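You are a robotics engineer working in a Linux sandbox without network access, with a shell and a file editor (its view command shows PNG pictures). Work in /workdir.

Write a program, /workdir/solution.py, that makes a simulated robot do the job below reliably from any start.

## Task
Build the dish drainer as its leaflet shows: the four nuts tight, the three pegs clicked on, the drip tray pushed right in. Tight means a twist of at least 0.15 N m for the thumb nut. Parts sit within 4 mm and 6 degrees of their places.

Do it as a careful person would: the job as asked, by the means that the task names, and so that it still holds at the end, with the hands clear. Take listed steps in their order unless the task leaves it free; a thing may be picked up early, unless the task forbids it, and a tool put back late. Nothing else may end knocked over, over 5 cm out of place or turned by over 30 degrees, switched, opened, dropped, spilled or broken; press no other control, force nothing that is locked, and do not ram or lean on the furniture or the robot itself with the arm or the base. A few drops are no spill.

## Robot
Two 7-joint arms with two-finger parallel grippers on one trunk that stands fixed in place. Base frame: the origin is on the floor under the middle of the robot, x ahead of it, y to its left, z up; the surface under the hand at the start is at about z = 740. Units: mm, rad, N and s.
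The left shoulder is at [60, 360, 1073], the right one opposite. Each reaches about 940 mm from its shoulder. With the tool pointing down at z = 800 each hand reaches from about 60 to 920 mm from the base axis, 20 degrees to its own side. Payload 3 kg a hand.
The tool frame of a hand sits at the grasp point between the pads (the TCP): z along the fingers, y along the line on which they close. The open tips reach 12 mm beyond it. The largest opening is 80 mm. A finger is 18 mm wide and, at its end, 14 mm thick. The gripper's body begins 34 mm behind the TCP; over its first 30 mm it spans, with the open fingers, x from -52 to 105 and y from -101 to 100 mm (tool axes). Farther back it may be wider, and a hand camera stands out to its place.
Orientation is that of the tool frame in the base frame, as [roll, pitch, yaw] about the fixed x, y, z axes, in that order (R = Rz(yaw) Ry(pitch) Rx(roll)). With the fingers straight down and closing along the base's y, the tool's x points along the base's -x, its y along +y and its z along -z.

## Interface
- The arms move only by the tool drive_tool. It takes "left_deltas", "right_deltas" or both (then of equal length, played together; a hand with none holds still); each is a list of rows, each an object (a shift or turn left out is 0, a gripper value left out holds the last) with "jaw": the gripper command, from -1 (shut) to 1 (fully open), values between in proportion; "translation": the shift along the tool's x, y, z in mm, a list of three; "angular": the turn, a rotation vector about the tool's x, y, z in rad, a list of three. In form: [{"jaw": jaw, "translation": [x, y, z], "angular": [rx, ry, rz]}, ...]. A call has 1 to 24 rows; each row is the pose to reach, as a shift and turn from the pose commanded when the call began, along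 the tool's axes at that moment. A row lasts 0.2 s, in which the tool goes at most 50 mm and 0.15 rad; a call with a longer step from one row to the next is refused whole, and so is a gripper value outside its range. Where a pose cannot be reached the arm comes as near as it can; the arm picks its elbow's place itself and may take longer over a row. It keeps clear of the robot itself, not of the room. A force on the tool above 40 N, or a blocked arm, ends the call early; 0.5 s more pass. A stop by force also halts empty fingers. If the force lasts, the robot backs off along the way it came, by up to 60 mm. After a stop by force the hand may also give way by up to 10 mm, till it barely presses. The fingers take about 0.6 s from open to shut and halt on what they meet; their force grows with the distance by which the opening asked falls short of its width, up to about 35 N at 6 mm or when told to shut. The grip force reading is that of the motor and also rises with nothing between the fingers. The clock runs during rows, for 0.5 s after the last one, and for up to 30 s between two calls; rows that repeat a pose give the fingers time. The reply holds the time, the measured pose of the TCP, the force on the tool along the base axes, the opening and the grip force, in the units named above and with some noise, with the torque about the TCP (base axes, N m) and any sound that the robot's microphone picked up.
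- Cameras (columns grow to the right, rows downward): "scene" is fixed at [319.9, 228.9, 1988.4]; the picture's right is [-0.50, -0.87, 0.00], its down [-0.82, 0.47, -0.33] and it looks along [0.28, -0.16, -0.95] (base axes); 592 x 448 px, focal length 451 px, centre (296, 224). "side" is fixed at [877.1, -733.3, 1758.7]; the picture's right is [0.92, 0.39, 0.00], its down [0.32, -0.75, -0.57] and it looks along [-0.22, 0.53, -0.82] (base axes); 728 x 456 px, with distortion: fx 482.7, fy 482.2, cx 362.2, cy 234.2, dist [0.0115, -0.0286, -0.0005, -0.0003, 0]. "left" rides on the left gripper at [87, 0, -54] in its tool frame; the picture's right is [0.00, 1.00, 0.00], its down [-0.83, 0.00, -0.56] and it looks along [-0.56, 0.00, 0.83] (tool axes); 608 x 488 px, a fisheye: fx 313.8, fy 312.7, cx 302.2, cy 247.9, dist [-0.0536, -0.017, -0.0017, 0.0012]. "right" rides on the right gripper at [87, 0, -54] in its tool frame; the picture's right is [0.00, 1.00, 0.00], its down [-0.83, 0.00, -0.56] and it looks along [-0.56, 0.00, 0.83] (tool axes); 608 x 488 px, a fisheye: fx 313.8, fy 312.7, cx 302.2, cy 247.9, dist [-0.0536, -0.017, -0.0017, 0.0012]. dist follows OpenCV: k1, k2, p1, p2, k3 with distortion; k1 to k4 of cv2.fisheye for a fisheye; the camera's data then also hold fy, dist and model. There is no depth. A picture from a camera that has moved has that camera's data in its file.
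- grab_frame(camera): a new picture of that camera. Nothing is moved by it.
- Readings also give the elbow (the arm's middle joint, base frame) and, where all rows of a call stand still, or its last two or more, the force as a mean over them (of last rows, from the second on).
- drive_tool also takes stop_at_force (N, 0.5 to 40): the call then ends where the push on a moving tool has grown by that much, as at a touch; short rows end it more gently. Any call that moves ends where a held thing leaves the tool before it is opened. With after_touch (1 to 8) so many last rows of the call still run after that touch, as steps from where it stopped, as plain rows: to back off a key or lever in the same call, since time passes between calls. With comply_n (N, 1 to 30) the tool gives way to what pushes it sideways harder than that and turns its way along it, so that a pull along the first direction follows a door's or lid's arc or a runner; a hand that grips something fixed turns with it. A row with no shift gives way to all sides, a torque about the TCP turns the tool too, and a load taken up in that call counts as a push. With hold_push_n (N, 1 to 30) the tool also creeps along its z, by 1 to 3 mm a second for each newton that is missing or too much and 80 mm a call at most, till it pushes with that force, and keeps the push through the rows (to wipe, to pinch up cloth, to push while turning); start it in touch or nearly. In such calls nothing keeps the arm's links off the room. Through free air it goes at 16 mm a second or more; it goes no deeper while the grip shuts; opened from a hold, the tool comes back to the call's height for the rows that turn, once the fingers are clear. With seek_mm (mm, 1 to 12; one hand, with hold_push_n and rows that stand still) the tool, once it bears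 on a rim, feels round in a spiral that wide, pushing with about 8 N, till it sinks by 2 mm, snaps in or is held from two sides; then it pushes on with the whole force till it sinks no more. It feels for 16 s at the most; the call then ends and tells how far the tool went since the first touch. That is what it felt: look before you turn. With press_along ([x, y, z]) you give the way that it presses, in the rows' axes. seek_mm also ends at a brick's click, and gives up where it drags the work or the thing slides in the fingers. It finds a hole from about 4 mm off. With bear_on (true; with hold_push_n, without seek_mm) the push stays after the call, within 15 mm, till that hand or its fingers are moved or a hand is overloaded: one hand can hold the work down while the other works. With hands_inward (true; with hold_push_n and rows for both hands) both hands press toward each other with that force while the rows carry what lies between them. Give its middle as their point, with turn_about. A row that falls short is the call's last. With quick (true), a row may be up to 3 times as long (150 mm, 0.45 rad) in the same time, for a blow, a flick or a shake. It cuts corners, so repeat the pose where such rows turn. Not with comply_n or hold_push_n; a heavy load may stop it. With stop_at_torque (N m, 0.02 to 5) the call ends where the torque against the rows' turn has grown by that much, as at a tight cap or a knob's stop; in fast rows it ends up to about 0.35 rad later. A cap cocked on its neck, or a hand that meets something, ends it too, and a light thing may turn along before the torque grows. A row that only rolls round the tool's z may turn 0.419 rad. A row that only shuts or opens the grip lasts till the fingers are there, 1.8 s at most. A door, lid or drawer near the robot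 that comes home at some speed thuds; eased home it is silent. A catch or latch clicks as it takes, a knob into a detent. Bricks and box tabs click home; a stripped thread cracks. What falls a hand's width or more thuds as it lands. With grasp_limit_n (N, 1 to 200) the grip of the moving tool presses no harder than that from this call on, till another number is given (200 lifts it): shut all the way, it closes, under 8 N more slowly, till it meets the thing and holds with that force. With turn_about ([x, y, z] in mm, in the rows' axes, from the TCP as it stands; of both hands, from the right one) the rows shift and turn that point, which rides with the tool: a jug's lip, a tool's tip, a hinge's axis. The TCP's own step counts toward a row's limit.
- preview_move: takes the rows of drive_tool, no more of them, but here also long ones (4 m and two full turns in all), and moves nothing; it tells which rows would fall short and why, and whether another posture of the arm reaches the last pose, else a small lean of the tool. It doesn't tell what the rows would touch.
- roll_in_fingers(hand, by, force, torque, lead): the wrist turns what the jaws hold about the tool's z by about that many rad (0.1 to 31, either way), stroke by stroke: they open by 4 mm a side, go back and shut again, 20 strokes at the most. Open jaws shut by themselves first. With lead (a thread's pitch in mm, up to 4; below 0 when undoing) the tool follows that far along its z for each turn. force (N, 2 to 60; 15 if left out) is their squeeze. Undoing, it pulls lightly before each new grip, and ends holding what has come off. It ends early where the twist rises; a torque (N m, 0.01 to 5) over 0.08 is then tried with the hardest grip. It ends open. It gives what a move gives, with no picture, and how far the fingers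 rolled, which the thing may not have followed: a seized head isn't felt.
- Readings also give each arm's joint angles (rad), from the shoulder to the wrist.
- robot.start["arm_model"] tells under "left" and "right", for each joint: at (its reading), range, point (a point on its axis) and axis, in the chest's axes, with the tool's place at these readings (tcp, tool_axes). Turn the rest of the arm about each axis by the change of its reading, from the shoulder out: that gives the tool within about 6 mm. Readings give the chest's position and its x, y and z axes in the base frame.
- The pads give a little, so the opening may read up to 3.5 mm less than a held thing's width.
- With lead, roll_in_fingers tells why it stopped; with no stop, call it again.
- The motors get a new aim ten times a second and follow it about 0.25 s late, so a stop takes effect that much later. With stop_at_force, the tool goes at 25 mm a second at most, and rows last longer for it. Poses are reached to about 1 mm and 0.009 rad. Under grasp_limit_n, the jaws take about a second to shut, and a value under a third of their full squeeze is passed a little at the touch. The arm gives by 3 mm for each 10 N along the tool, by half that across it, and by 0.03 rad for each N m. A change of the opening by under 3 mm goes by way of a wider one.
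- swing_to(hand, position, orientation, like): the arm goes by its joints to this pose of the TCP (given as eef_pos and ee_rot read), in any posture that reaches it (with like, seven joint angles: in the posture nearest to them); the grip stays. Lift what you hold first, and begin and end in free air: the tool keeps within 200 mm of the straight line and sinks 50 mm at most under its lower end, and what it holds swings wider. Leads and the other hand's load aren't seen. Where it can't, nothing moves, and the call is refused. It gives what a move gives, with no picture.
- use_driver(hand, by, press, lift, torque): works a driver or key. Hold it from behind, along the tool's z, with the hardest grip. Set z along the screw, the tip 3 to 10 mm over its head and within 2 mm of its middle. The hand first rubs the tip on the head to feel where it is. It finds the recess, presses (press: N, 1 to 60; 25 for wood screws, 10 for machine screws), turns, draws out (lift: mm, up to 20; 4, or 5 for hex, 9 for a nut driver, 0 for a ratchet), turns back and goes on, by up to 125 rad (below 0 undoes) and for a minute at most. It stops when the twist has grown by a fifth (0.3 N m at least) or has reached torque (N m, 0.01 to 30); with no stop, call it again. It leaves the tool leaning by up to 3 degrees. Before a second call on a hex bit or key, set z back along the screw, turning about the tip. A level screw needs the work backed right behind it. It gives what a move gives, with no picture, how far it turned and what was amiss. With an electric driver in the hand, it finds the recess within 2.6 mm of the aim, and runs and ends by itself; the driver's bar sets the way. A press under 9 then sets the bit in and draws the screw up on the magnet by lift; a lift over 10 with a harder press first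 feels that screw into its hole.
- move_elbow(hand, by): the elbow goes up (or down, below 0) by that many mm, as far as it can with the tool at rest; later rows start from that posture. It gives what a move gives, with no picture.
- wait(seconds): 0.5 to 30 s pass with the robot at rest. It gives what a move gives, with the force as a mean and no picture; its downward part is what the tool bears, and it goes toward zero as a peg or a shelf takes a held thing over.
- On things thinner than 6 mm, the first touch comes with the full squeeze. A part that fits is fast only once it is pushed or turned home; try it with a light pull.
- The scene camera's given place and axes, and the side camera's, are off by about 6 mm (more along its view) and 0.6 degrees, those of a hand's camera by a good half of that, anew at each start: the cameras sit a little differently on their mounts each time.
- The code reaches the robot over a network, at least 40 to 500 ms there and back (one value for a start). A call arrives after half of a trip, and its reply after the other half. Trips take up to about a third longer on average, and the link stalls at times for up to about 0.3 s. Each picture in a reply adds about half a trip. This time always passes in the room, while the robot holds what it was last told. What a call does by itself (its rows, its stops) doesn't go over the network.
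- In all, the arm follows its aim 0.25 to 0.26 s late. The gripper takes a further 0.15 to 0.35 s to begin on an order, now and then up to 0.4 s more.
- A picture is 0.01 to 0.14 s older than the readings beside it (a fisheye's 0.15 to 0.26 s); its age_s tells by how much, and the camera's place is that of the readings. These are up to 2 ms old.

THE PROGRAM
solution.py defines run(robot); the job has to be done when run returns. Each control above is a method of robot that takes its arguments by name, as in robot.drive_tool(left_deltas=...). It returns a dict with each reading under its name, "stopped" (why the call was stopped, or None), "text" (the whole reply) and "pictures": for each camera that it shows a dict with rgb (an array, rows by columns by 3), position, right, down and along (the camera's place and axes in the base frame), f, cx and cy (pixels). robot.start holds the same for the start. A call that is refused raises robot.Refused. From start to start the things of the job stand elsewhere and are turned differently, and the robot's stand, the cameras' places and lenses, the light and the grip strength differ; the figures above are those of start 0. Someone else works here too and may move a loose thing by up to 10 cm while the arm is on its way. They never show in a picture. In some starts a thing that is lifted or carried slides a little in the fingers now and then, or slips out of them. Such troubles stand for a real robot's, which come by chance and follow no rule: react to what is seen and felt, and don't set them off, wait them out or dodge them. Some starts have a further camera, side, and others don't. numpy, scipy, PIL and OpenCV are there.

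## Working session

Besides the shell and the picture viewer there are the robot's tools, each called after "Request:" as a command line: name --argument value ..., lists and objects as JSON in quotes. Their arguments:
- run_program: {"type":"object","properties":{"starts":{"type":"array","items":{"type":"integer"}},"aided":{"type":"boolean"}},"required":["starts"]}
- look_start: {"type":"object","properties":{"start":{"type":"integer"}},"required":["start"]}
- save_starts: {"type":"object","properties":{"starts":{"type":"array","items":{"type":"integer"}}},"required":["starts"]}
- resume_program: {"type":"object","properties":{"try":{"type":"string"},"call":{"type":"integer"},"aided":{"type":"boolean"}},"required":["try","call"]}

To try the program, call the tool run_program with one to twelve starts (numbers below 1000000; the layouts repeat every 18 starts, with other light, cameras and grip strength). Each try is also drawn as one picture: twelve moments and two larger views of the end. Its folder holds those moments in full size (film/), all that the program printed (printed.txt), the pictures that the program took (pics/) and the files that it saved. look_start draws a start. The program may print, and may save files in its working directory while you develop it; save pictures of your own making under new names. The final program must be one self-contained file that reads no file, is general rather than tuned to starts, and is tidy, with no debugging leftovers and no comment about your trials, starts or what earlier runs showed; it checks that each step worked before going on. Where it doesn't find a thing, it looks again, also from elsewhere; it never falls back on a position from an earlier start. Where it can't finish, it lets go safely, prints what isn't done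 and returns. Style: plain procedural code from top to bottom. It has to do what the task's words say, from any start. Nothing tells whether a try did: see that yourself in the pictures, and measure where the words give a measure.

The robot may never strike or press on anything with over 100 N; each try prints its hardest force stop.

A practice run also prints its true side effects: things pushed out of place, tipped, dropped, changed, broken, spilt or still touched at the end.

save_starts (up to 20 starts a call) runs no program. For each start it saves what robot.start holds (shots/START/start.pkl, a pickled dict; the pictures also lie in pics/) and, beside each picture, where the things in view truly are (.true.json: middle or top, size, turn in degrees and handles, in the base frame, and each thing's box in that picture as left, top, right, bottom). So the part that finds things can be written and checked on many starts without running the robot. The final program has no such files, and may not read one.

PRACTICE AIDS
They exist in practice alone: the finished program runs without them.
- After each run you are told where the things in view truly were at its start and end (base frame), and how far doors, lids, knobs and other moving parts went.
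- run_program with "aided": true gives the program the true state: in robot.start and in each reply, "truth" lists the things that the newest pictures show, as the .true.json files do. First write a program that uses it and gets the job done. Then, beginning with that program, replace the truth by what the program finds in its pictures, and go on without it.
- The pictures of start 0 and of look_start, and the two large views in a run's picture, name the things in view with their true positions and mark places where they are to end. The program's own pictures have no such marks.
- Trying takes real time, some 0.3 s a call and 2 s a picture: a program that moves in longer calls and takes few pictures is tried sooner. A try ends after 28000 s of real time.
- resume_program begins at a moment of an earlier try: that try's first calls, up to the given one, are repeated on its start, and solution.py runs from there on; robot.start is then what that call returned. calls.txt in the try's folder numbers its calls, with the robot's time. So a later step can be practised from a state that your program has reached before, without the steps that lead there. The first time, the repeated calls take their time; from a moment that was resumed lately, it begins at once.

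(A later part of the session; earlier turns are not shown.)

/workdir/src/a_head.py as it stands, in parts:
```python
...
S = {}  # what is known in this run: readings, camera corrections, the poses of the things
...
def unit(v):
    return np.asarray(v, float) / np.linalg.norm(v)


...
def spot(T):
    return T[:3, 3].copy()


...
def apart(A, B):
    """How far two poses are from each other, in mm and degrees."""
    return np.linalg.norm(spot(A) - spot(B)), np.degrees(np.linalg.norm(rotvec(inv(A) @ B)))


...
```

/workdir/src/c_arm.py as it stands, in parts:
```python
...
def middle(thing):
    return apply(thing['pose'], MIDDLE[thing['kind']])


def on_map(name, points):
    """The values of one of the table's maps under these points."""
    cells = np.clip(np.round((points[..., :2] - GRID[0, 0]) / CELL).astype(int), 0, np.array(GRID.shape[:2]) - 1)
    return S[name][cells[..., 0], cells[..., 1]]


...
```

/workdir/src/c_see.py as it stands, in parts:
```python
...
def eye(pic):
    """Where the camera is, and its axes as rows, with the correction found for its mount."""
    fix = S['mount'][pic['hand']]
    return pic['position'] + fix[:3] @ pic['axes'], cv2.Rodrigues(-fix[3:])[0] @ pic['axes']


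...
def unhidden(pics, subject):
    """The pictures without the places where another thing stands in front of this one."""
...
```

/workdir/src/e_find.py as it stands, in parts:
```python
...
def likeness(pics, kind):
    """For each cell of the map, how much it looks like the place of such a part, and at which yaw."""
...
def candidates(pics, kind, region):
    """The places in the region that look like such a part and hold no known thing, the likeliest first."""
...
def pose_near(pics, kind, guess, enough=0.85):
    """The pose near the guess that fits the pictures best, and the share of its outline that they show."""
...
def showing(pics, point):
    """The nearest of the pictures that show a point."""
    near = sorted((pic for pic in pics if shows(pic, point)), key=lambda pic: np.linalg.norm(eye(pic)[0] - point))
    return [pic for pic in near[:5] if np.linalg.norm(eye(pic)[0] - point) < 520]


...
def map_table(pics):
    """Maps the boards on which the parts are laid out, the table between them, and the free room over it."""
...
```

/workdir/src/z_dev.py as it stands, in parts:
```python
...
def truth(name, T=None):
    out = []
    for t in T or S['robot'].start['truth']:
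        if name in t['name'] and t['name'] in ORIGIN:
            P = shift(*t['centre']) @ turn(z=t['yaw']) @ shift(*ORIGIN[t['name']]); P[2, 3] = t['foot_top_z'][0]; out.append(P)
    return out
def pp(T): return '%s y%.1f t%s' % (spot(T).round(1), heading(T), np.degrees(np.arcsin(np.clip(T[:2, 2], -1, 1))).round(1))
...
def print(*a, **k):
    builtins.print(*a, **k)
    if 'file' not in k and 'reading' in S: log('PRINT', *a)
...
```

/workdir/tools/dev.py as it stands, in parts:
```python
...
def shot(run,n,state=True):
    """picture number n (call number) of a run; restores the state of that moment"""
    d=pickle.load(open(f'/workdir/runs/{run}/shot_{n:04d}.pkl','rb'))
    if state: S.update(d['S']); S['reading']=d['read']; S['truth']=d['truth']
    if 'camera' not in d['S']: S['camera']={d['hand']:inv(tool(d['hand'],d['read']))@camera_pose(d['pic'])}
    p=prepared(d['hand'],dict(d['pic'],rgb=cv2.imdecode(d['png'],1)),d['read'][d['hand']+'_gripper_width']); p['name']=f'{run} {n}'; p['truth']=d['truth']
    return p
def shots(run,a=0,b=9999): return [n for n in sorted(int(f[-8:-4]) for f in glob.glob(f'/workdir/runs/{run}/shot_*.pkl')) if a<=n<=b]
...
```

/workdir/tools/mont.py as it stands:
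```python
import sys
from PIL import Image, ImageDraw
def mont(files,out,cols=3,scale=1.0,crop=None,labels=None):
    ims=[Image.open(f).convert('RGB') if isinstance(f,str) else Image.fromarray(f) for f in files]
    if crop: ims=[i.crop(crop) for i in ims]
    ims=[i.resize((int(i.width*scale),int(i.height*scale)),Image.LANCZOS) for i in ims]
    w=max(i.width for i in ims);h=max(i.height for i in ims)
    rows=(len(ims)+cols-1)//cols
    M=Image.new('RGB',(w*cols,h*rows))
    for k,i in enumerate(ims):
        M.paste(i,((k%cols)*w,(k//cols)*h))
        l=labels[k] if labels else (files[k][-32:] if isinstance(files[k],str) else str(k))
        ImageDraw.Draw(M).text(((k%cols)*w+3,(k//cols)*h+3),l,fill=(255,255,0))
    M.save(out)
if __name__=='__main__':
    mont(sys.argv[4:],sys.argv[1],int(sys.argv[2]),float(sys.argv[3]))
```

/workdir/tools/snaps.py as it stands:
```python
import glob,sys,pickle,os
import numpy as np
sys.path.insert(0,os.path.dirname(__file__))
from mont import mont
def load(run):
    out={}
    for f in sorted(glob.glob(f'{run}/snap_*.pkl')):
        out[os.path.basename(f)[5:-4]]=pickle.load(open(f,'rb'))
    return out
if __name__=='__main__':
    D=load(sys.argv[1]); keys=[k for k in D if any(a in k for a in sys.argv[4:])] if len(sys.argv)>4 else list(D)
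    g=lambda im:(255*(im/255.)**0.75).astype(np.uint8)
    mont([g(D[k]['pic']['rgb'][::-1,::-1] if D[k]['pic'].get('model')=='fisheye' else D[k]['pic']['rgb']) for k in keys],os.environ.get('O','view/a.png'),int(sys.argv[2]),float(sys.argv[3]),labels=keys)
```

View /workdir/runs/027_start46/film.png

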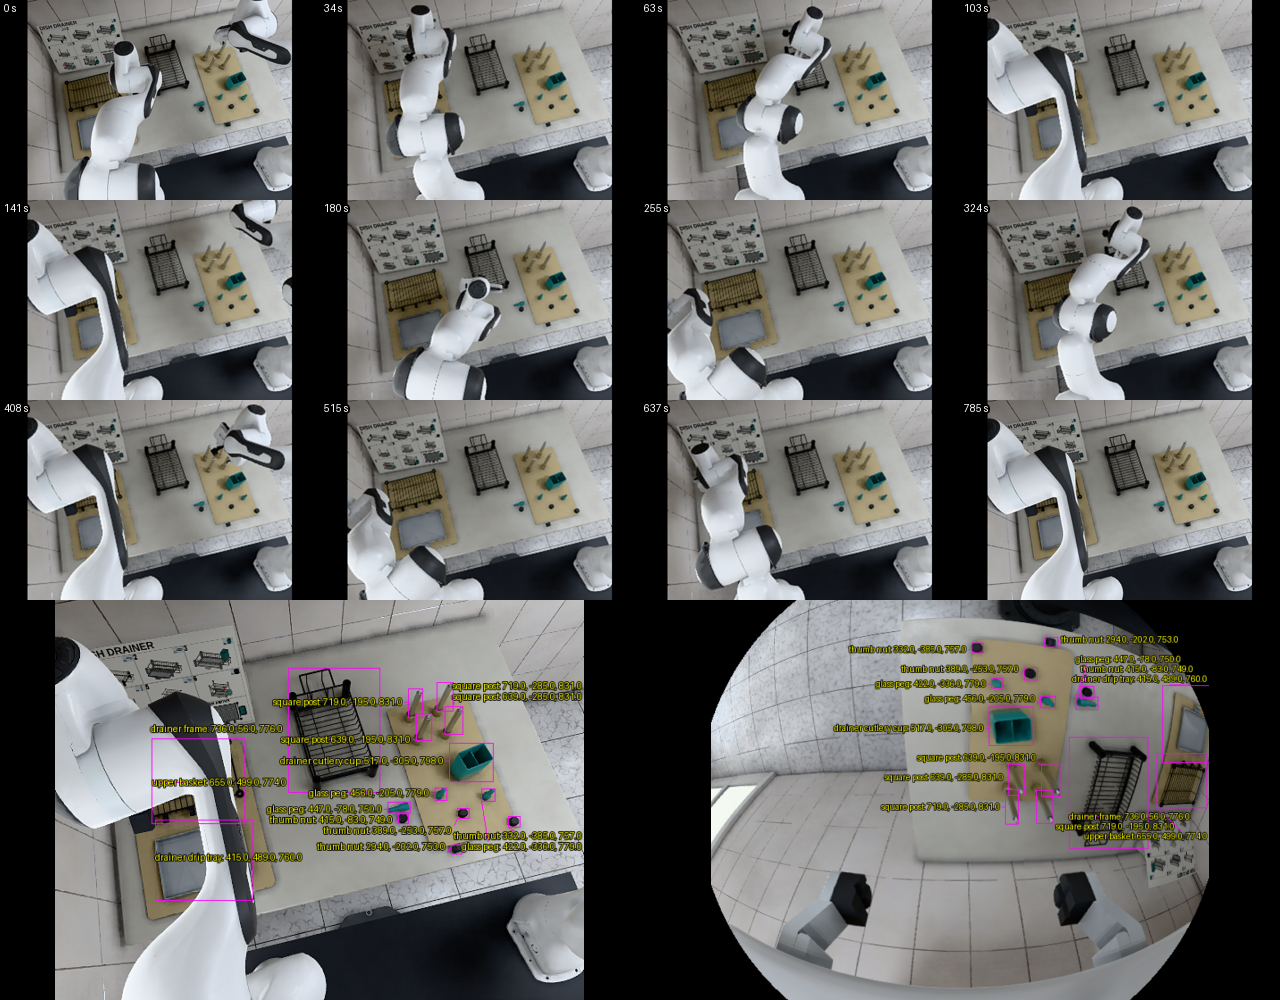

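```bash
cd /workdir && sed -n 70,72p runs/027_start34/calls.log | cut -c1-420; sed -n 87,88p runs/027_start34/calls.log | cut -c1-420;  for s in 23 27; do echo "=== $s"; grep -n "!\|PRINT\|FIND\|tight\|clicked\|==" runs/027_start$s/dev.log | cut -c1-300 | tail -32; done
```

```text
 242.4 #98 drive grip<recover<<module> drive_tool r 3 [ 0. -0. -0.] {}  [669.5  17.3 858.9] F [-0.81  3.47 -3.02] M [0.03, 0.01, -0.01] w 28.3 q [ 0.78  0.83 -0.25  1.38 -0.01  1.03  0.42] e [ 279. -172. 1224.]
 244.5 #99 drive move<recover drive_tool r 6 [  0.   0. -25.] {'stop_at_force': 10}  [668.5  19.2 882.3] F [-1.   0.  -0.9] M [-0.01, 0.0, 0.03] w 27.3 q [ 0.78  0.8  -0.25  1.38 -0.02  1.07  0.42] e [ 272. -177. 1237.]
 247.2 #100 drive travel<views<locate_drainer drive_tool r 8 [  74.7 -101.1 -113.5] {}  [ 609.7  -68.3 1013.6] F [-0.2 -0.1 -1.5] M [0.0, 0.01, -0.04] w 80.0 q [ 0.72  0.28 -0.26  1.86  0.09  1.01  0.43] e [ 199. -267. 1355.]
 305.0 #126 drive grip<recover<<module> drive_tool r 3 [ 0.  0. -0.] {}  [ 696.2 -118.8  857.3] F [ 0.39 -3.02 -4.14] M [-0.04, -0.03, 0.05] w 28.1 q [ 0.46  0.66 -0.16  1.7   0.42  0.8  -0.14] e [ 298. -258. 1269.]
 307.1 #127 drive move<recover drive_tool r 6 [  0.   0. -25.] {'stop_at_force': 10}  [ 696.3 -122.2  882.1] F [-0.3 -0.6 -0.7] M [0.0, -0.01, -0.02] w 27.1 q [ 0.46  0.62 -0.17  1.7   0.41  0.85 -0.13] e [ 292. -260. 1281.]
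=== 23
91: 802.9 #298  == fit_nut
93: 855.1 #310  PRINT Setback: the nut is no longer where it was seen.
96: 918.6 #324  ! drive_tool  ['left hand out of reach, approached as far as the arm can: row 11 (row 11: the arm would meet the other arm; short by 20.0 mm and 0.052 rad)'] [ 287.9 -366.   978.7] [ 0.3 -0.4  0.2]
97: 919.9 #325  ! move_elbow  ['left hand out of reach, approached as far as the arm can: row 1'] [ 288.5 -365.7  979.1] [ 0.5  0.2 -0.3]
98: 919.9 #325  PRINT Setback: the left hand did not get to its place.
100: 932.5 #328  ! move_elbow  ['left hand out of reach, approached as far as the arm can: row 1'] [ 408.3  236.5 1053.9] [-0.1 -0.6  0. ]
101: 935.4 #329  ! drive_tool stopped in row 7 (left hand): the arm was blocked; the commanded pose is now the measured one ['the left forearm leant on something, up to 27 N'] [ 411.5  373.6 1066.4] [-0.1  0.5  0.4]
102: 937.1 #330  ! move_elbow  ['left hand out of reach, approached as far as the arm can: row 1'] [ 411.5  373.4 1066.4] [-0.1 -0.8  0.5]
103: 937.1 #330  PRINT Setback: the left hand did not get to its place.
105: 941.5 #331  ! drive_tool stopped in row 16 (left hand): the arm was blocked; the commanded pose is now the measured one ['the left forearm leant on something, up to 11 N'] [ 430.6  421.8 1152.6] [-0.5  0.5 -0.3]
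106: 943.2 #332  ! move_elbow  ['left hand out of reach, approached as far as the arm can: row 1'] [ 430.5  421.3 1152.5] [ 0.  -0.6  0.5]
107: 943.2 #332  PRINT Setback: the left hand did not get to its place.
109: 950.4 #334  ! move_elbow  ['left hand out of reach, approached as far as the arm can: row 1'] [ 430.9  419.3 1329.6] [ 0.7  1.  -0.5]
111: 998.2 #344  ! drive_tool stopped in row 9 (left hand): the arm was blocked (forearm on something outside); the commanded pose is now the measured one ['the left forearm leant on something, up to 52 N', 'hardest press of base, trunk or arm so far: 52 N'] [ 428.5  418.1 1088.3] [ 0.  -0.2  0.5]
112:1000.0 #345  ! move_elbow  ['left hand out of reach, approached as far as the arm can: row 1', 'hardest press of base, trunk or arm so far: 52 N'] [ 428.5  417.8 1088.4] [-0.1 -0.7  0.6]
113:1000.0 #345  PRINT Setback: the left hand did not get to its place.
115:1005.4 #346  ! drive_tool  ['the left forearm leant on something, up to 5 N', 'hardest press of base, trunk or arm so far: 52 N'] [ 430.   419.5 1329.8] [-0.8  0.7  0.2]
116:1007.1 #347  ! move_elbow  ['left hand out of reach, approached as far as the arm can: row 1', 'hardest press of base, trunk or arm so far: 52 N'] [ 429.5  419.8 1330.1] [ 0.6 -0.1  0.3]
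117:1012.0 #348  ! drive_tool  ['hardest press of base, trunk or arm so far: 52 N'] [ 318.6 -401.1  805.7] [ 0.   0.8 -0.2]
118:1016.6 #350  ! drive_tool  ['hardest press of base, trunk or arm so far: 52 N'] [ 311.1 -400.3  808.4] [0.1 0.4 0.6]
119:1020.2 #351  ! drive_tool  ['hardest press of base, trunk or arm so far: 52 N'] [ 305.4 -396.5  811.1] [-0.2 -0.2  0.4]
121:1031.0 #353  ! drive_tool  ['hardest press of base, trunk or arm so far: 52 N'] [ 382.6 -410.3  973.5] [-0.2  0.1 -0.3]
122:1032.8 #354  ! move_elbow  ['hardest press of base, trunk or arm so far: 52 N'] [ 382.5 -410.5  973.3] [0.  0.3 0.5]
123:1036.9 #355  ! drive_tool  ['hardest press of base, trunk or arm so far: 52 N'] [ 429.4 -420.  1331.1] [-0.9 -0.4 -0.1]
124:1038.4 #356  ! move_elbow  ['hardest press of base, trunk or arm so far: 52 N'] [ 429.5 -420.3 1330.9] [-0.8 -1.4  0.2]
125:1054.2 #357  ! drive_tool stopped in row 6 (left hand): the arm was blocked (forearm on something outside); the commanded pose is now the measured one ['the left forearm leant on something, up to 13 N', 'hardest press of base, trunk or arm so far: 52 N'] [ 429.7  418.9 1184.7] [-0.9 -0.2  0.3]
126:1056.0 #358  ! move_elbow  ['left hand out of reach, approached as far as the arm can: row 1', 'hardest press of base, trunk or arm so far: 52 N'] [ 430.   418.5 1184.9] [ 0.1  0.9 -0.4]
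127:1056.0 #358  PRINT Setback: the left hand did not get to its place.
128:1056.0 #358  PRINT Not done: peg, peg, peg, nut, nut, nut, nut
130:1060.1 #359  ! drive_tool stopped in row 16 (left hand): the arm was blocked (forearm on something outside); the commanded pose is now the measured one ['the left forearm leant on something, up to 37 N', 'hardest press of base, trunk or arm so far: 52 N'] [ 430.9  418.  1088.1] [ 0.5 -1.   0. ]
131:1062.0 #360  ! move_elbow  ['left hand out of reach, approached as far as the arm can: row 1', 'the left forearm leant on something, up to 10 N', 'hardest press of base, trunk or arm so far: 52 N'] [ 430.8  417.9 1088.3] [ 1.2 -1.1  0.4]
132:1062.0 #360  PRINT Setback: the left hand did not get to its place.
=== 27
1:   0.0 #0  == survey
9:  82.1 #36  == place_frame
20: 214.9 #82  == fit_tray
31: 333.9 #132  == mount cup
40: 385.8 #160  == mount post
49: 437.4 #188  == mount post
60: 486.1 #215  == mount post
69: 552.2 #245  == mount post
80: 623.7 #276  == mount basket
90: 682.4 #306  == fit_nut
98: 835.7 #364  tight True turned 37.8 twist 0.30 [558.9 194.2 938.8] [-1.2 -2.5  0.6]
99: 839.3 #366  == fit_nut
108: 923.1 #400  PRINT Setback: the nut has not stayed on its stud.
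117:1051.6 #452  tight True turned 39.7 twist 0.25 [725.9 167.5 942. ] [-1.   0.4 -0.4]
118:1055.6 #454  == fit_nut
129:1223.6 #523  tight True turned 35.6 twist 0.24 [ 682.1 -108.3  941. ] [ 0.  -0.2  2.2]
130:1227.2 #525  == fit_nut
131:1234.7 #529  FIND AGAIN nut
133:1265.7 #540  FIND AGAIN nut
135:1293.5 #551  PRINT Setback: the nut is not seen well enough.
137:1295.9 #552  FIND AGAIN nut
138:1508.0 #624  PRINT Setback: a nut is nowhere to be seen.
140:1510.2 #625  FIND AGAIN nut
141:1716.2 #695  PRINT Setback: a nut is nowhere to be seen.
143:1718.5 #696  FIND AGAIN nut
144:1923.6 #766  PRINT Setback: a nut is nowhere to be seen.
146:1925.8 #767  FIND AGAIN nut
147:2068.0 #820  ! drive_tool stopped in row 9 (left hand): the force on the tool passed its limit at 42 N (the readings are from after the stop); the commanded pose is now the measured one [] [338.5 630.2 975. ] [-0.4 -0.2  0. ]
148:2069.2 #821  PRINT Setback: the left hand did not get to its place.
150:2070.5 #822  FIND AGAIN nut
151:2290.4 #895  PRINT Setback: a nut is nowhere to be seen.
152:2290.4 #895  PRINT Not done: peg, peg, peg, nut
```

```bash
cd /workdir && for s in 18 20 22 25; do echo "=== $s"; grep -n "!\|PRINT\|FIND\|tight\|clicked\|closed\|aside" runs/027_start$s/dev.log | grep -v "heard" | cut -c1-250 | awk '{$1="";print}' | cut -c1-200; done
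```

```text
=== 18
 109.5 #45 set aside nut
 163.9 #57 closed right nut cost 0.8 pitch 0 w 25.2 path 0
 209.9 #80 closed right frame cost 0.1 pitch 12 w 3.8 path 0
 262.7 #102 closed left tray cost 0.0 pitch 0 w 2.8 path 0
 305.2 #123 closed left tray cost 0.0 pitch 0 w 2.8 path 0
 386.1 #155 closed right cup cost 3.9 pitch 25 w 2.9 path 0
 440.1 #180 FIND AGAIN post
 499.9 #202 ! drive_tool stopped in row 4 (left hand): the force on the tool passed its limit at 40 N (the readings are from after the stop); the commanded pose is now the measured one [] [334.8 561. 
 581.2 #238 closed right post cost 1.3 pitch 0 w 11.9 path 3
 638.7 #268 closed right post cost 0.5 pitch 15 w 11.7 path 1
 691.4 #294 closed right post cost 1.7 pitch 40 w 11.8 path 1
 749.8 #320 closed right post cost 1.3 pitch 28 w 11.7 path 0
 814.5 #349 closed left basket cost 0.3 pitch 8 w 3.0 path 0
 879.5 #381 closed right nut cost 1.2 pitch 0 w 25.1 path 3
 #430 tight False turned 36.0 twist 0.08 [ 633.3 -167.5 940.2] [-0.7 4.2 -0.9]
 #451 tight True turned 1.5 twist 0.26 [ 632.3 -168.6 940.3] [-4.5 3.9 2.1]
 #463 closed right nut cost 1.3 pitch 0 w 25.0 path 2
 #476 ! drive_tool stopped in row 2 (right hand): it sank and bears again, or is held from two sides; the commanded pose is now the measured one [] [590.1 109. 947.8] [-1.49 0.43 4.38]
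 #504 tight True turned 35.7 twist 0.26 [590.1 109.5 940. ] [ 2.9 1.3 -0.2]
 #519 closed right nut cost 5.4 pitch 0 w 25.2 path 1
 #565 tight True turned 35.8 twist 0.25 [ 801. -138.4 940.8] [0.3 0.3 3. ]
 #578 closed right nut cost 3.9 pitch 22 w 24.8 path 0
 #605 closed left nut cost 1.0 pitch 0 w 25.1 path 0
 #637 tight True turned 35.6 twist 0.25 [757.8 137.6 941.6] [ 1.5 -3.1 0.2]
 #651 closed right peg cost 0.1 pitch 0 w 12.2 path 0
 #663 clicked True [-0.6 0.1 -0.5] y-0.2 t[-0.2 0.4] [-2.08 -1.01 5.95]
 #677 closed right peg cost 0.1 pitch 0 w 12.4 path 1
 #688 clicked True [ 1. -0.2 -1. ] y-0.3 t[0.1 0.4] [-1.88 -1.59 5.97]
 #699 closed right peg cost 0.2 pitch 0 w 12.3 path 0
 #710 clicked True [-0.3 -0.1 -0.9] y-0.2 t[ 0.1 -0.1] [-4.61 0.32 9.29]
=== 20
 138.2 #46 set aside peg
 193.4 #58 closed right peg cost 0.0 pitch 0 w 12.0 path 0
 217.9 #69 set aside nut
 247.1 #79 closed right nut cost 1.7 pitch 0 w 24.9 path 3
 304.8 #103 closed right frame cost 0.2 pitch 12 w 3.7 path 0
 355.8 #120 FIND AGAIN tray
 405.9 #139 closed left tray cost 1.2 pitch 0 w 2.6 path 0
 461.2 #162 closed left tray cost 0.0 pitch 0 w 2.7 path 0
 563.5 #196 closed right cup cost 6.6 pitch 0 w 2.6 path 0
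 639.0 #226 closed right post cost 1.1 pitch 15 w 11.4 path 3
 705.5 #253 closed right post cost 0.4 pitch 15 w 11.4 path 1
 774.6 #280 closed right post cost 1.8 pitch 40 w 11.4 path 0
 854.9 #313 closed right post cost 0.9 pitch 28 w 11.8 path 0
 933.0 #344 closed left basket cost 0.3 pitch 8 w 3.0 path 0
 #373 closed right nut cost 1.2 pitch 0 w 24.9 path 2
 #387 ! drive_tool stopped in row 2 (right hand): it sank and bears again, or is held from two sides; the commanded pose is now the measured one [] [589.1 101.4 947. ] [-0.38 0.13 4.62]
 #424 tight False turned 35.0 twist 0.02 [588. 100.3 939.6] [-3.9 -1.4 -0.4]
 #438 tight True turned 0.8 twist 0.24 [587.5 101. 939.4] [-3.7 0.4 0.4]
 #454 closed right nut cost 1.2 pitch 0 w 25.0 path 2
 #496 tight True turned 37.5 twist 0.26 [ 585.4 -180.3 942.7] [-1.3 -3. 0.2]
 #509 closed right nut cost 1.2 pitch 0 w 24.9 path 1
 #547 tight True turned 35.6 twist 0.34 [ 754. -183.2 941.5] [-1.2 2.2 2. ]
 #558 closed right nut cost 2.6 pitch 22 w 24.7 path 0
 #585 closed left nut cost 1.2 pitch 0 w 25.0 path 0
 #614 tight True turned 35.4 twist 0.23 [757.9 96.1 941.3] [ 0.1 -0.5 1.6]
 #627 closed right peg cost 0.1 pitch 0 w 12.1 path 0
 #638 ! drive_tool stopped in row 2 (right hand): it sank and bears again, or is held from two sides; the commanded pose is now the measured one [] [567.6 34.1 974.1] [-1.07 -0.51 3.57]
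 #639 clicked True [-0. 0.4 -0.7] y-0.3 t[ 0. -0.3] [-1.19 0.64 6.2 ]
 #652 closed right peg cost 0.1 pitch 0 w 12.3 path 1
 #663 ! drive_tool stopped in row 2 (right hand): it sank and bears again, or is held from two sides; the commanded pose is now the measured one [] [ 566.2 -115.2 974.5] [-0.79 0.77 3.32]
 #664 clicked True [ 0.3 0.8 -0.5] y0.2 t[ 0.8 -0.4] [-0.4 -1.3 0.2]
 #678 closed right peg cost 0.2 pitch 0 w 12.1 path 0
 #691 ! drive_tool stopped in row 2 (right hand): it sank and bears again, or is held from two sides; the commanded pose is now the measured one [] [566.4 -40.8 974.5] [-0.42 0.96 2.24]
 #692 clicked True [ 0.4 0.5 -0.5] y-0.7 t[0.1 0.3] [-2.04 -1.12 7.08]
=== 22
 169.1 #61 closed right frame cost 0.2 pitch 12 w 3.8 path 0
 232.5 #88 closed left tray cost 0.7 pitch 0 w 2.5 path 0
 285.4 #112 closed right tray cost 0.3 pitch 0 w 2.9 path 0
 377.0 #147 closed right cup cost 6.4 pitch 25 w 2.9 path 0
 428.3 #173 closed right post cost 1.1 pitch 0 w 11.8 path 3
 478.8 #201 closed right post cost 0.1 pitch 0 w 11.7 path 1
 549.7 #231 closed right post cost 0.9 pitch 0 w 11.6 path 0
 607.6 #260 closed right post cost 0.3 pitch 0 w 12.0 path 0
 671.4 #291 closed left basket cost 0.3 pitch 8 w 2.8 path 0
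 763.7 #329 closed left nut cost 2.0 pitch 0 w 25.0 path 0
 860.9 #366 tight True turned 36.0 twist 0.21 [657.1 122.2 940.9] [-0.6 -0.2 0. ]
 908.6 #383 closed right nut cost 3.9 pitch 65 w 24.8 path 0
 976.4 #418 closed right nut cost 1.1 pitch 0 w 25.2 path 0
 #449 tight True turned 36.1 twist 0.22 [ 652. -157.7 940.2] [ 2.8 3.9 -0.7]
 #462 closed right nut cost 4.5 pitch 0 w 25.1 path 1
 #503 tight True turned 38.4 twist 0.37 [ 479.9 -154.1 940. ] [-2.9 4.3 -0.6]
 #519 closed right nut cost 2.2 pitch 0 w 24.9 path 0
 #531 ! drive_tool stopped in row 2 (right hand): it sank and bears again, or is held from two sides; the commanded pose is now the measured one [] [487.2 123.7 946.7] [-0.37 -0.38 4.48]
 #559 tight True turned 35.4 twist 0.25 [487.7 124.2 938.8] [ 3.1 -0.6 0.8]
 #570 closed right peg cost 0.3 pitch 0 w 12.5 path 2
 #581 clicked True [ 0.3 0.1 -0.3] y-0.2 t[-0.2 -0.1] [-2.03 -1.07 5.8 ]
 #595 closed right peg cost 0.1 pitch 0 w 12.6 path 0
 #604 clicked True [-0.3 -0.2 -0.2] y-0.2 t[-0.4 -0.5] [2.77 1.28 5.11]
 #618 closed right peg cost 0.2 pitch 0 w 12.8 path 0
 #627 ! drive_tool stopped in row 2 (right hand): it sank and bears again, or is held from two sides; the commanded pose is now the measured one [] [462. -12.6 974.7] [-0.3 -0.91 2.39]
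 #628 clicked True [ 0.4 -0. -0.8] y0.0 t[-0.2 -0. ] [-0.87 -0.03 8.88]
=== 25
 202.3 #67 closed left frame cost 0.3 pitch 12 w 3.7 path 0
 258.9 #95 closed left tray cost 1.3 pitch 0 w 2.9 path 0
 302.5 #117 closed left tray cost 0.0 pitch 0 w 2.6 path 0
 394.6 #155 closed left cup cost 6.8 pitch 25 w 2.7 path 0
 456.4 #186 closed right post cost 1.1 pitch 0 w 11.8 path 3
 505.4 #213 closed right post cost 0.1 pitch 0 w 11.8 path 1
 549.7 #237 closed right post cost 1.4 pitch 0 w 11.8 path 1
 618.4 #266 closed right post cost 1.5 pitch 28 w 11.8 path 0
 641.0 #277 ! drive_tool stopped in row 2 (right hand): it sank and bears again, or is held from two sides; the commanded pose is now the measured one [] [656.9 211.3 909.2] [-0.03 -0.79 0.49]
 685.1 #297 closed left basket cost 0.3 pitch 8 w 3.0 path 0
 773.1 #330 closed left nut cost 3.5 pitch 0 w 25.1 path 0
 870.6 #370 tight True turned 36.4 twist 0.27 [657.1 210.4 939.8] [-1. -3.9 -1.2]
 928.7 #392 closed left nut cost 2.9 pitch 0 w 24.9 path 1
 #433 tight True turned 38.1 twist 0.26 [486. 209. 940.1] [ 0.9 -1.5 -0.6]
 #446 closed right nut cost 4.0 pitch 22 w 24.7 path 1
 #470 closed right nut cost 1.1 pitch 0 w 25.2 path 0
 #509 tight False turned 38.5 twist 0.11 [489.2 -70.4 939.8] [1.7 3.2 0.3]
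 #513 tight True turned 0.3 twist 0.25 [489.3 -70.6 939.8] [ 0.6 -0.1 0.5]
 #526 closed right nut cost 1.9 pitch 0 w 25.0 path 0
 #537 ! drive_tool stopped in row 2 (right hand): it sank and bears again, or is held from two sides; the commanded pose is now the measured one [] [658.3 -71.5 945.7] [-1.36 -0.29 4.53]
 #569 tight True turned 35.9 twist 0.28 [658.8 -72. 939. ] [-0.7 -0.1 -1.1]
 #583 closed right peg cost 0.8 pitch 30 w 13.1 path 2
 #594 clicked True [ 0.3 -0.1 -0.2] y0.4 t[ 0.1 -0.3] [-1.46 0.81 8.14]
 #605 closed right peg cost 0.2 pitch 0 w 12.8 path 1
 #616 ! drive_tool stopped in row 2 (right hand): it sank and bears again, or is held from two sides; the commanded pose is now the measured one [] [467.2 68.7 972.4] [-0.7 -0.47 2.73]
 #617 clicked True [ 0.6 0.5 -0.3] y-0.4 t[-0.3 0. ] [-1.9 -2.07 7.72]
 #631 closed right peg cost 0.4 pitch 0 w 12.6 path 0
 #640 clicked True [-0.1 0.3 -0.1] y-0.3 t[ 0.3 -0.2] [-1.48 0.16 5.9 ]
```

```bash
cd /workdir && ls runs/027_start34/ | grep -v "shot_\|state_"; ls runs/027_start34/film | head -20; sed -n 94,100p runs/027_start34/calls.txt | cut -c1-300; cat tools/dev.py | head -70
```

```text
calls.log
calls.txt
dev.log
film
film.png
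pics
printed.txt
solution.py
00_0s.png
01_32s.png
02_66s.png
03_86s.png
04_133s.png
05_168s.png
06_211s.png
07_268s.png
08_332s.png
09_394s.png
10_491s.png
11_580s.png
94 233.8 s drive_tool
95 235.2 s drive_tool
96 236.9 s drive_tool
97 240.6 s drive_tool
98 242.4 s drive_tool
99 244.5 s drive_tool
100 247.2 s drive_tool
import sys,pickle,types,time,glob,os
sys.path.insert(0,'/workdir'); sys.path.insert(0,'/workdir/tools')
from solution import *
import solution
from builtins import print
from snaps import load
from mont import mont
START0=pickle.load(open('/workdir/shots/0/start.pkl','rb'))
S.update(tried=[],mount={L:np.zeros(6),R:np.zeros(6)},calibrated=True,clouds={},table=740.0,things=[],load=None,hand=R,robot=types.SimpleNamespace(start=START0),reading=START0)
def pics_of(run,*names):
    D=load(run); out=[]
    for k,d in D.items():
        if not names or any(n in k for n in names):
            if 'mount' in d: S['mount']=dict(d['mount'])
            h=d['pic']['hand']; S['camera']={h:inv(tool(h,d['read']))@camera_pose(d['pic'])}; p=prepared(h,d['pic'],d['read'][h+'_gripper_width']); p['name']=k; out.append(p)
    return out
REL={}
def shot(run,n,state=True):
    """picture number n (call number) of a run; restores the state of that moment"""
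    d=pickle.load(open(f'/workdir/runs/{run}/shot_{n:04d}.pkl','rb'))
    if state: S.update(d['S']); S['reading']=d['read']; S['truth']=d['truth']
    if 'camera' not in d['S']: S['camera']={d['hand']:inv(tool(d['hand'],d['read']))@camera_pose(d['pic'])}
    p=prepared(d['hand'],dict(d['pic'],rgb=cv2.imdecode(d['png'],1)),d['read'][d['hand']+'_gripper_width']); p['name']=f'{run} {n}'; p['truth']=d['truth']
    return p
def shots(run,a=0,b=9999): return [n for n in sorted(int(f[-8:-4]) for f in glob.glob(f'/workdir/runs/{run}/shot_*.pkl')) if a<=n<=b]
def restore(run,n):
    k=max(int(f[-8:-4]) for f in glob.glob(f'/workdir/runs/{run}/state_*.pkl') if int(f[-8:-4])<=n)
    S.update(pickle.load(open(f'/workdir/runs/{run}/state_{k:04d}.pkl','rb')))
def draw(pic,items,size=None,zoom=2,reach=2.5):
    im=cv2.resize((255*(pic['rgb']/255.)**0.75).astype(np.uint8),None,fx=zoom,fy=zoom,interpolation=cv2.INTER_CUBIC); allp=[]
    for kind,T in items:
        if kind=='holder': continue
        m=matches(pic,kind,T,reach)
        for px,o,f in zip(m['pixel'],m['offset'],m['found']):
            c=(0,255,0) if f and abs(o)<1.3 else (255,0,0)
            x,y=np.round((px+.5)*zoom-.5).astype(int); im[max(y,0):y+1+(zoom>2),max(x,0):x+1+(zoom>2)]=c
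        allp.append(m['pixel'])
    if size:
        P=np.vstack(allp+[np.zeros((0,2))]); c=(P.min(0)+P.max(0))/2*zoom if len(P) else np.array([300,240])*zoom
        x=int(np.clip(c[0]-size/2,0,im.shape[1]-size)); y=int(np.clip(c[1]-size/2,0,im.shape[0]-size)); im=im[y:y+size,x:x+size]
    return np.ascontiguousarray(im[::-1,::-1])
STARTS=(0,1,2,4,5,7,9,10,11,13,15,16)
def true_of(run):
    T=pickle.load(open(run+'/truth.pkl','rb'))
    return [{'kind':KIND[n],'pose':P} for n in KIND for P in truth(n,T)]
def calibrated(s,*names):
    S['calibrated']=True
    run=f'runs/020_start{s}'; pics=pics_of(run,*names); S['mount']=dict(pickle.load(open('tools/mounts.pkl','rb'))[s][0])
    return pics,true_of(run)
```

View /workdir/runs/027_start34/film.png

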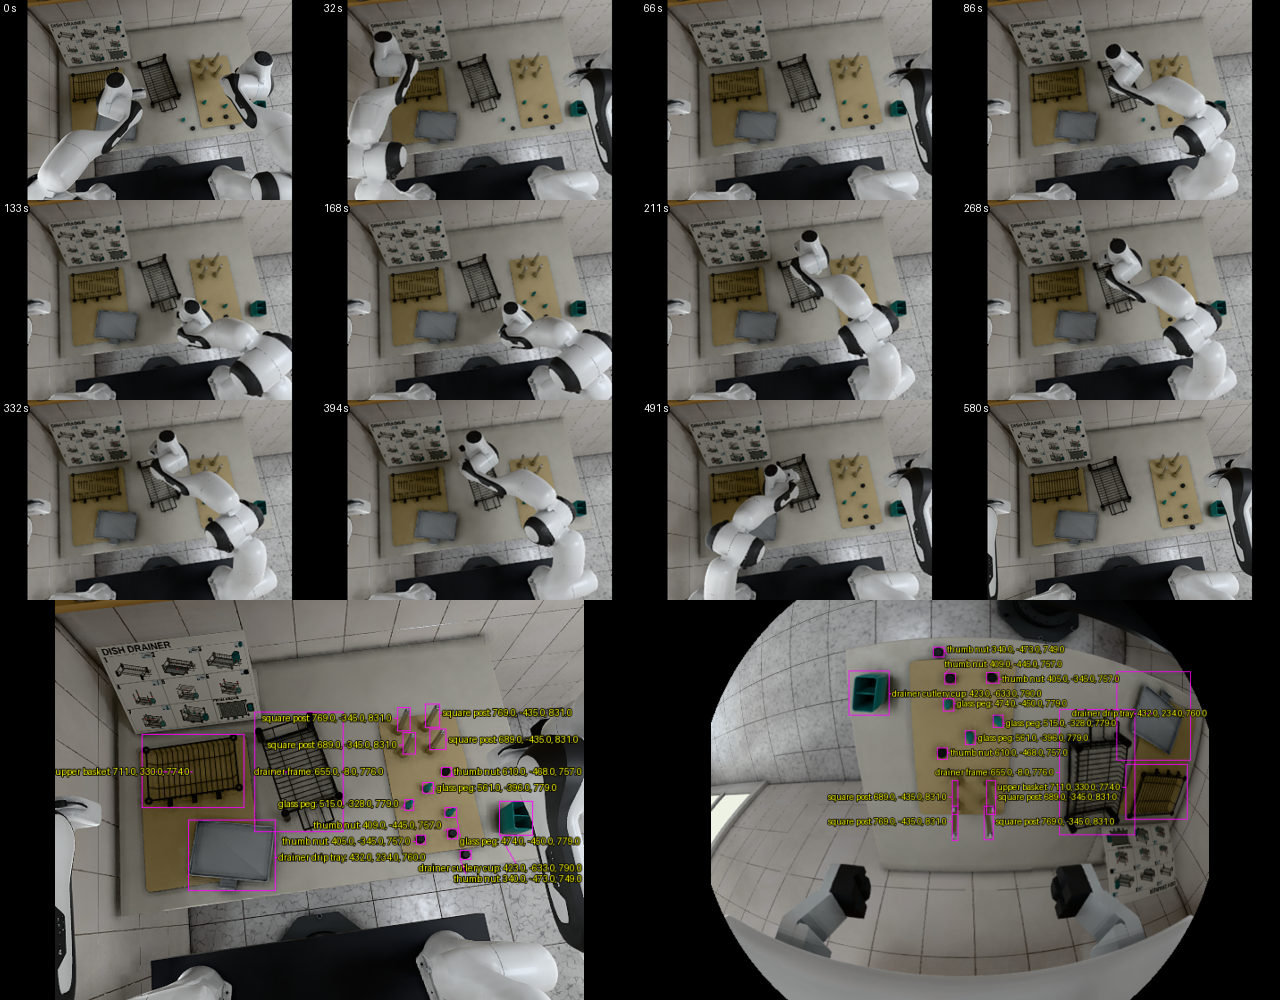

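```bash
cd /workdir && for r in runs/027_start{18,20,22,23,25,27} runs/026_start{1,12,3,6}; do echo $r; grep "take<place_frame\|put_down<place_frame" $r/calls.log | grep -v "set_aside\|views\|settle\|travel<close\|raise_el\|move<close" | sed -e 's/ q \[.*//' -e 's/drive_tool.*}//' | cut -c1-200 | head -4; done
```

```text
runs/027_start18
 209.9 #80 drive grip<close_on<take<place_frame   [661.8 -34.1 792.9] F [ 0.11 -0.83  0.32] M [-0.59, -0.04, 0.0] w 3.8
 213.6 #81 drive move<take<place_frame   [660.9 -35.9 857. ] F [-0.2  1.3 -9.6] M [-0.77, -0.07, 0.04] w 8.3
 220.3 #83 drive travel<put_down<place_frame<<module>   [615.8 -35.1 859.3] F [-0.1 -0.3 -8.9] M [-0.15, 0.71, -0.02] w 8.8
 224.5 #84 drive move<put_down<place_frame   [616.8 -35.4 794.3] F [-3.09 -2.26 -0.61] M [-0.47, 0.49, -0.01] w 4.4
runs/027_start20
 304.8 #103 drive grip<close_on<take<place_frame   [ 693.9 -111.7  793. ] F [ 0.3  -1.05  0.25] M [-0.71, -0.31, 0.08] w 3.7
 309.0 #104 drive move<take<place_frame   [ 694.1 -112.7  858.6] F [ 0.2  0.4 -9.1] M [-0.83, -0.28, 0.05] w 3.7
 315.1 #106 drive travel<put_down<place_frame<<module>   [637.9 -78.6 933.3] F [-0.1 -0.3 -9.3] M [-0.63, 0.5, 0.0] w 3.7
 319.7 #107 drive travel<put_down<place_frame<<module>   [588.  -48.9 858.9] F [ 0.6  0.5 -8.9] M [-0.07, 0.8, 0.02] w 3.7
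runs/027_start22
 169.1 #61 drive grip<close_on<take<place_frame   [622.7  75.3 793. ] F [-0.39  0.8  -0.12] M [0.43, -0.22, 0.06] w 3.8
 173.4 #62 drive move<take<place_frame   [624.2  75.6 856.7] F [ 0.1  0.6 -9.3] M [0.6, -0.32, 0.01] w 8.1
 178.2 #64 drive travel<put_down<place_frame<<module>   [639.3  20.8 984.4] F [-0.2 -0.6 -8.9] M [0.29, -0.62, 0.03] w 8.2
 181.5 #65 drive travel<put_down<place_frame<<module>   [652.9 -20.8 856.9] F [  0.6   0.5 -10. ] M [-0.02, -0.67, -0.03] w 8.3
runs/027_start23
 206.3 #71 drive grip<close_on<take<place_frame   [683.   27.6 792.3] F [-1.2   0.72  0.1 ] M [0.33, 0.4, 0.05] w 3.8
 210.3 #72 drive move<take<place_frame   [683.6  28.2 857.1] F [ 0.7  0.3 -9.1] M [0.62, 0.21, 0.02] w 10.7
 218.0 #74 drive travel<put_down<place_frame<<module>   [ 603.2    0.2 1007.8] F [-0.2 -0.6 -9.6] M [0.48, -0.44, -0.06] w 10.9
 222.9 #75 drive travel<put_down<place_frame<<module>   [653.1 -64.9 857.3] F [-0.4 -0.3 -9. ] M [-0.06, -0.67, 0.0] w 11.1
runs/027_start25
 202.3 #67 drive grip<close_on<take<place_frame   [510.9 101.1 792.4] F [ 0.28  0.85 -0.04] M [0.4, -0.08, -0.11] w 3.7
 205.9 #68 drive move<take<place_frame   [510.8 101.9 857.4] F [-0.4  0.2 -9.5] M [0.71, -0.1, 0.01] w 11.4
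 211.2 #70 drive travel<put_down<place_frame<<module>   [506.1  91.  857.1] F [-2.3  1.3 -6.9] M [0.18, 0.63, -0.19] w 8.8
 215.4 #72 drive travel<put_down<place_frame<<module>   [486.7  61.6 858.2] F [-0.4  0.9 -8.8] M [0.14, 0.55, -0.05] w 10.7
runs/027_start27
 186.5 #71 drive grip<close_on<take<place_frame   [655.8 104.8 793.2] F [-0.63  1.05  0.37] M [0.49, 0.11, -0.02] w 4.0
 190.1 #72 drive move<take<place_frame   [655.2 105.2 857.5] F [  0.2   0.3 -10.1] M [0.74, 0.0, -0.01] w 10.2
 196.0 #74 drive travel<put_down<place_frame<<module>   [565.7 135.7 982.1] F [-0.5 -0.1 -9. ] M [0.48, 0.44, 0.05] w 10.4
 199.9 #75 drive travel<put_down<place_frame<<module>   [539.4  45.8 858.8] F [ 0.7  0.4 -9.4] M [0.09, 0.73, 0.03] w 10.7
runs/026_start1
 147.1 #53 drive grip<close_on<take<place_frame   [540.9 -77.8 792.1] F [-0.29 -1.23 -0.13] M [-0.54, -0.23, -0.04] w 3.7
 151.4 #54 drive move<take<place_frame   [540.7 -78.6 857.7] F [-0.1  0.9 -8.9] M [-0.75, 0.12, 0.01] w 10.4
 157.5 #56 drive travel<put_down<place_frame<<module>   [ 515.5  -41.1 1007.4] F [ 0.1 -0.1 -8.6] M [-0.56, 0.48, -0.08] w 10.5
 161.4 #57 drive travel<put_down<place_frame<<module>   [489.6  -5.7 856.6] F [  0.4  -0.7 -10.2] M [-0.19, 0.78, -0.12] w 11.2
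runs/026_start12
 125.0 #48 drive grip<close_on<take<place_frame   [514.8   4.7 791.6] F [-0.12  1.12  0.06] M [0.43, -0.23, 0.0] w 4.3
 128.6 #49 drive move<take<place_frame   [514.9   5.2 857.7] F [-0.4 -0.7 -9.8] M [0.64, -0.28, -0.01] w 8.5
 134.4 #51 drive travel<put_down<place_frame<<module>   [593.3 -20.5 982.2] F [-0.5  0.1 -9.2] M [0.34, -0.65, 0.02] w 8.8
 138.0 #52 drive travel<put_down<place_frame<<module>   [651.  -51.7 857. ] F [-0.8 -0.9 -8.7] M [-0.03, -0.69, -0.04] w 8.8
runs/026_start3
 131.6 #49 drive grip<close_on<take<place_frame   [523.8  30.4 792. ] F [-0.93  0.64 -0.05] M [0.63, 0.11, -0.06] w 3.7
 135.2 #50 drive move<take<place_frame   [522.8  31.5 857.8] F [ 0.6 -0.7 -9.2] M [0.66, 0.29, 0.02] w 5.8
 140.3 #52 drive travel<put_down<place_frame<<module>   [594.7  17.9 956.3] F [ 0.1  0.3 -8.6] M [0.62, -0.31, 0.01] w 6.3
 144.4 #53 drive travel<put_down<place_frame<<module>   [651.7  16.9 856.5] F [ 0.1  0.2 -8.7] M [0.23, -0.72, 0.02] w 6.4
runs/026_start6
 215.3 #78 drive grip<close_on<take<place_frame   [557.3 -17.6 792.8] F [ 0.5  -0.69  0.08] M [-0.81, -0.25, 0.05] w 3.5
 219.0 #79 drive move<take<place_frame   [557.5 -18.9 857.4] F [ 0.  -0.6 -8.1] M [-0.72, -0.42, 0.01] w 5.4
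 224.4 #81 drive travel<put_down<place_frame<<module>   [524.9  14.7 957.8] F [ 1.  -0.6 -8.9] M [-0.66, 0.47, -0.03] w 3.2
 229.7 #82 drive travel<put_down<place_frame<<module>   [488.1  48.9 858. ] F [ 0.1  0.2 -8.7] M [0.0, 0.84, 0.03] w 3.2
```

```bash
cd /workdir && cat > /tmp/ff.py <<'E'
import sys; sys.path.insert(0,'/workdir/tools')
from dev import *
for run in sorted(glob.glob('runs/02[5-7]_*')):
    run=run[5:]; ff=[]; fr=''
    for n in shots(run):
        d=pickle.load(open(f'runs/{run}/shot_{n:04d}.pkl','rb'))
        if d['S']['load']:
            ff.append(d['read'][d['hand']+'_finger_force'])
            if d['S']['load']['kind'] in('frame','basket') and len(fr)<80: fr+=' %s w%.1f f%.1f'%(d['S']['load']['kind'],d['read'][d['hand']+'_gripper_width'],ff[-1])
    print(run,np.round(np.percentile(ff,[10,50,90]),1) if ff else '',fr)
E
python3 /tmp/ff.py; grep -A1 "closed.*frame" runs/02[67]_*/dev.log | grep regard | cut -c1-200
```

```text
025_start1  
025_start12  
025_start3  
025_start6  
026_start1 [25.6 26.  26.5]  frame w10.4 f26.0 basket w3.1 f26.1 basket w3.1 f26.1 basket w3.1 f25.9
026_start12 [28.7 29.  29.5]  frame w8.5 f28.6 basket w2.8 f28.7 basket w2.8 f29.0 basket w2.8 f29.6
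026_start3 [34.7 34.8 35.3]  frame w5.8 f35.1 basket w2.8 f34.8 basket w2.8 f34.5 basket w2.8 f34.6
026_start6 [44.7 45.  45.3]  frame w5.4 f45.0 basket w2.8 f45.0 basket w2.8 f45.3 basket w2.8 f45.5 basket w2.8 f45.2
027_start18 [31.6 32.  32.5]  frame w8.3 f32.0 basket w3.0 f32.7 basket w3.0 f32.5 basket w3.0 f31.9 basket w3.0 f31.8
027_start20 [43.7 44.1 44.4]  frame w3.7 f44.0 basket w3.0 f44.6 basket w3.0 f43.4 basket w3.0 f44.3
027_start22 [29.5 29.9 30.3]  frame w8.1 f30.2 basket w2.8 f29.9 basket w2.9 f29.6 basket w2.9 f30.3 basket w2.9 f29.9
027_start23 [24.8 25.  25.3]  frame w10.7 f24.9 basket w3.0 f25.0 basket w3.2 f24.8 basket w3.2 f24.9
027_start25 [23.8 24.  24.3]  frame w11.4 f24.0 basket w3.2 f23.8 basket w3.5 f24.5 basket w3.5 f24.2
027_start27 [26.6 27.  27.5]  frame w10.2 f26.5 basket w3.0 f26.8 basket w3.0 f26.9 basket w3.0 f27.0
027_start34 [20.2 20.2 20.3] 
027_start46  
runs/026_start1/dev.log- 151.4 #55  regard [ 0.2 -1.3  1.3] r[-18.6   0.4   0. ] 0.96 ERR [-0.2 -0.2  0.2] y0 tilt 19
runs/026_start12/dev.log- 128.6 #50  regard [-1.1  2.4  0.8] r[13.   0.1 -0. ] 0.90 ERR [ 0.1 -0.2  0.5] y0 tilt 13
runs/026_start3/dev.log- 135.2 #51  regard [-0.1 -1.8  0.2] r[-5.1 -0.   0. ] 0.97 ERR [ 0.1 -0.1 -0.2] y0 tilt 5
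runs/026_start6/dev.log- 219.0 #80  regard [-0.  -0.8  4.3] r[-4.3  0.4 -0.1] 0.87 ERR [-0.5 -0.4  0.3] y-0 tilt 4
runs/027_start18/dev.log- 213.6 #82  regard [ 0.3 -2.   0.9] r[-13.2   0.2  -0.1] 0.93 ERR [ 0.2 -0.9  0.4] y0 tilt 13
runs/027_start20/dev.log- 309.0 #105  regard [-0.9 -0.3 -0.1] r[ 1.5 -0.  -0. ] 0.93 ERR [ 0.6 -0.4  0.7] y0 tilt 1
runs/027_start22/dev.log- 173.4 #63  regard [-0.4  1.9  0.7] r[11.1 -0.1 -0.1] 0.90 ERR [ 0.5 -0.7  0.2] y-0 tilt 11
runs/027_start23/dev.log- 210.3 #73  regard [-0.6  2.4  1.2] r[19.2  0.  -0.1] 0.97 ERR [0.3 0.6 0.9] y0 tilt 19
runs/027_start25/dev.log- 205.9 #69  regard [-0.4  2.7  1.9] r[21.6 -0.3  0. ] 0.92 ERR [-0.2 -0.2  0.1] y0 tilt 22
runs/027_start27/dev.log- 190.1 #73  regard [0.4 1.6 1.5] r[17.4 -0.3 -0.2] 0.96 ERR [-0.8  0.6  1.3] y0 tilt 17
```

```bash
cd /workdir && cat > /tmp/a.py <<'E'
import sys; sys.path.insert(0,'/workdir/tools')
from dev import *
run='027_start46'
ns=shots(run,0,41); print(ns)
pics=[]
for n in ns: pics.append(shot(run,n))
shot(run,ns[-1]); 
map_table(pics[:14])
print([t['kind'] for t in S['things']])
T=pics[0]['truth']
tp=[]
for p in pics:
    for P in truth('post',p['truth']):
        if all(apart(P,Q)[0]>5 for Q in tp): tp.append(P)
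c=candidates(pics,'post',S['off_table']<200)
sc,_=likeness(pics,'post')
for k in range(10):
    g=next(c); thing={'kind':'post','pose':g}
    near=unhidden(showing(pics,middle(thing)),thing)
    rays = np.array([unit(eye(pic)[0] - middle(thing)) for pic in near]).reshape(-1, 3)
    r=pose_near(near,'post',g,0.7) if near else (g,0)
    S['tmp']=sc
    print(spot(g),'%.2f'%on_map('tmp',spot(g)),len(near),'%.2f'%(rays @ rays.T).min(initial=1),pp(r[0]),'%.2f'%r[1])
print([spot(P) for P in tp])
im=np.uint8(np.clip((sc+0.3)*400,0,255))[::-1,::-1]
cv2.imwrite('view/a.png',cv2.resize(im,None,fx=2,fy=2))
E
python3 /tmp/a.py
```

```text
[3, 5, 7, 9, 12, 14, 16, 18, 20, 22, 25, 29, 31, 34, 38, 40]
['frame', 'basket']
[ 639.  -288.   748.1] 0.44 4 -0.25 [ 638.3 -284.1  748.1] y-1.4 t[ 0.3 -0.1] 0.95
[ 720.  -195.   748.1] 0.39 5 -0.24 [ 719.1 -194.4  748.1] y-0.8 t[-0.  0.] 0.96
[258.  702.  740.1] 0.37 1 1.00 [237.6 707.6 752.2] y-1.0 t[14.9 -3.5] 0.73
[234.  705.  740.1] 0.35 1 1.00 [221.3 708.2 762.8] y-6.9 t[22.7 -3.8] 0.76
[ 639.  -195.   748.1] 0.31 5 0.06 [ 639.  -194.5  748.1] y-1.2 t[-0.   0.1] 0.95
[ 720.  -285.   748.1] 0.27 3 0.50 [ 718.5 -284.3  748.1] y1.1 t[0.3 0. ] 0.83
[ 630.  -267.   748.1] 0.23 5 -0.31 [ 638.3 -284.   748.1] y-1.7 t[ 0.3 -0.2] 0.95
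[282.  696.  740.1] 0.23 1 1.00 [254.8 714.3 687.6] y86.9 t[-7.2 -4.5] 0.79
[198.  702.  740.1] 0.23 1 1.00 [246.  703.7 810.6] y163.0 t[-44.7   7.7] 0.49
[291.  726.  740.1] 0.22 1 1.00 [289.5 729.7 736. ] y-2.5 t[-1.1  0.3] 1.00
[array([ 639., -195.,  748.]), array([ 639., -285.,  748.]), array([ 719., -195.,  748.]), array([ 719., -285.,  748.])]
```

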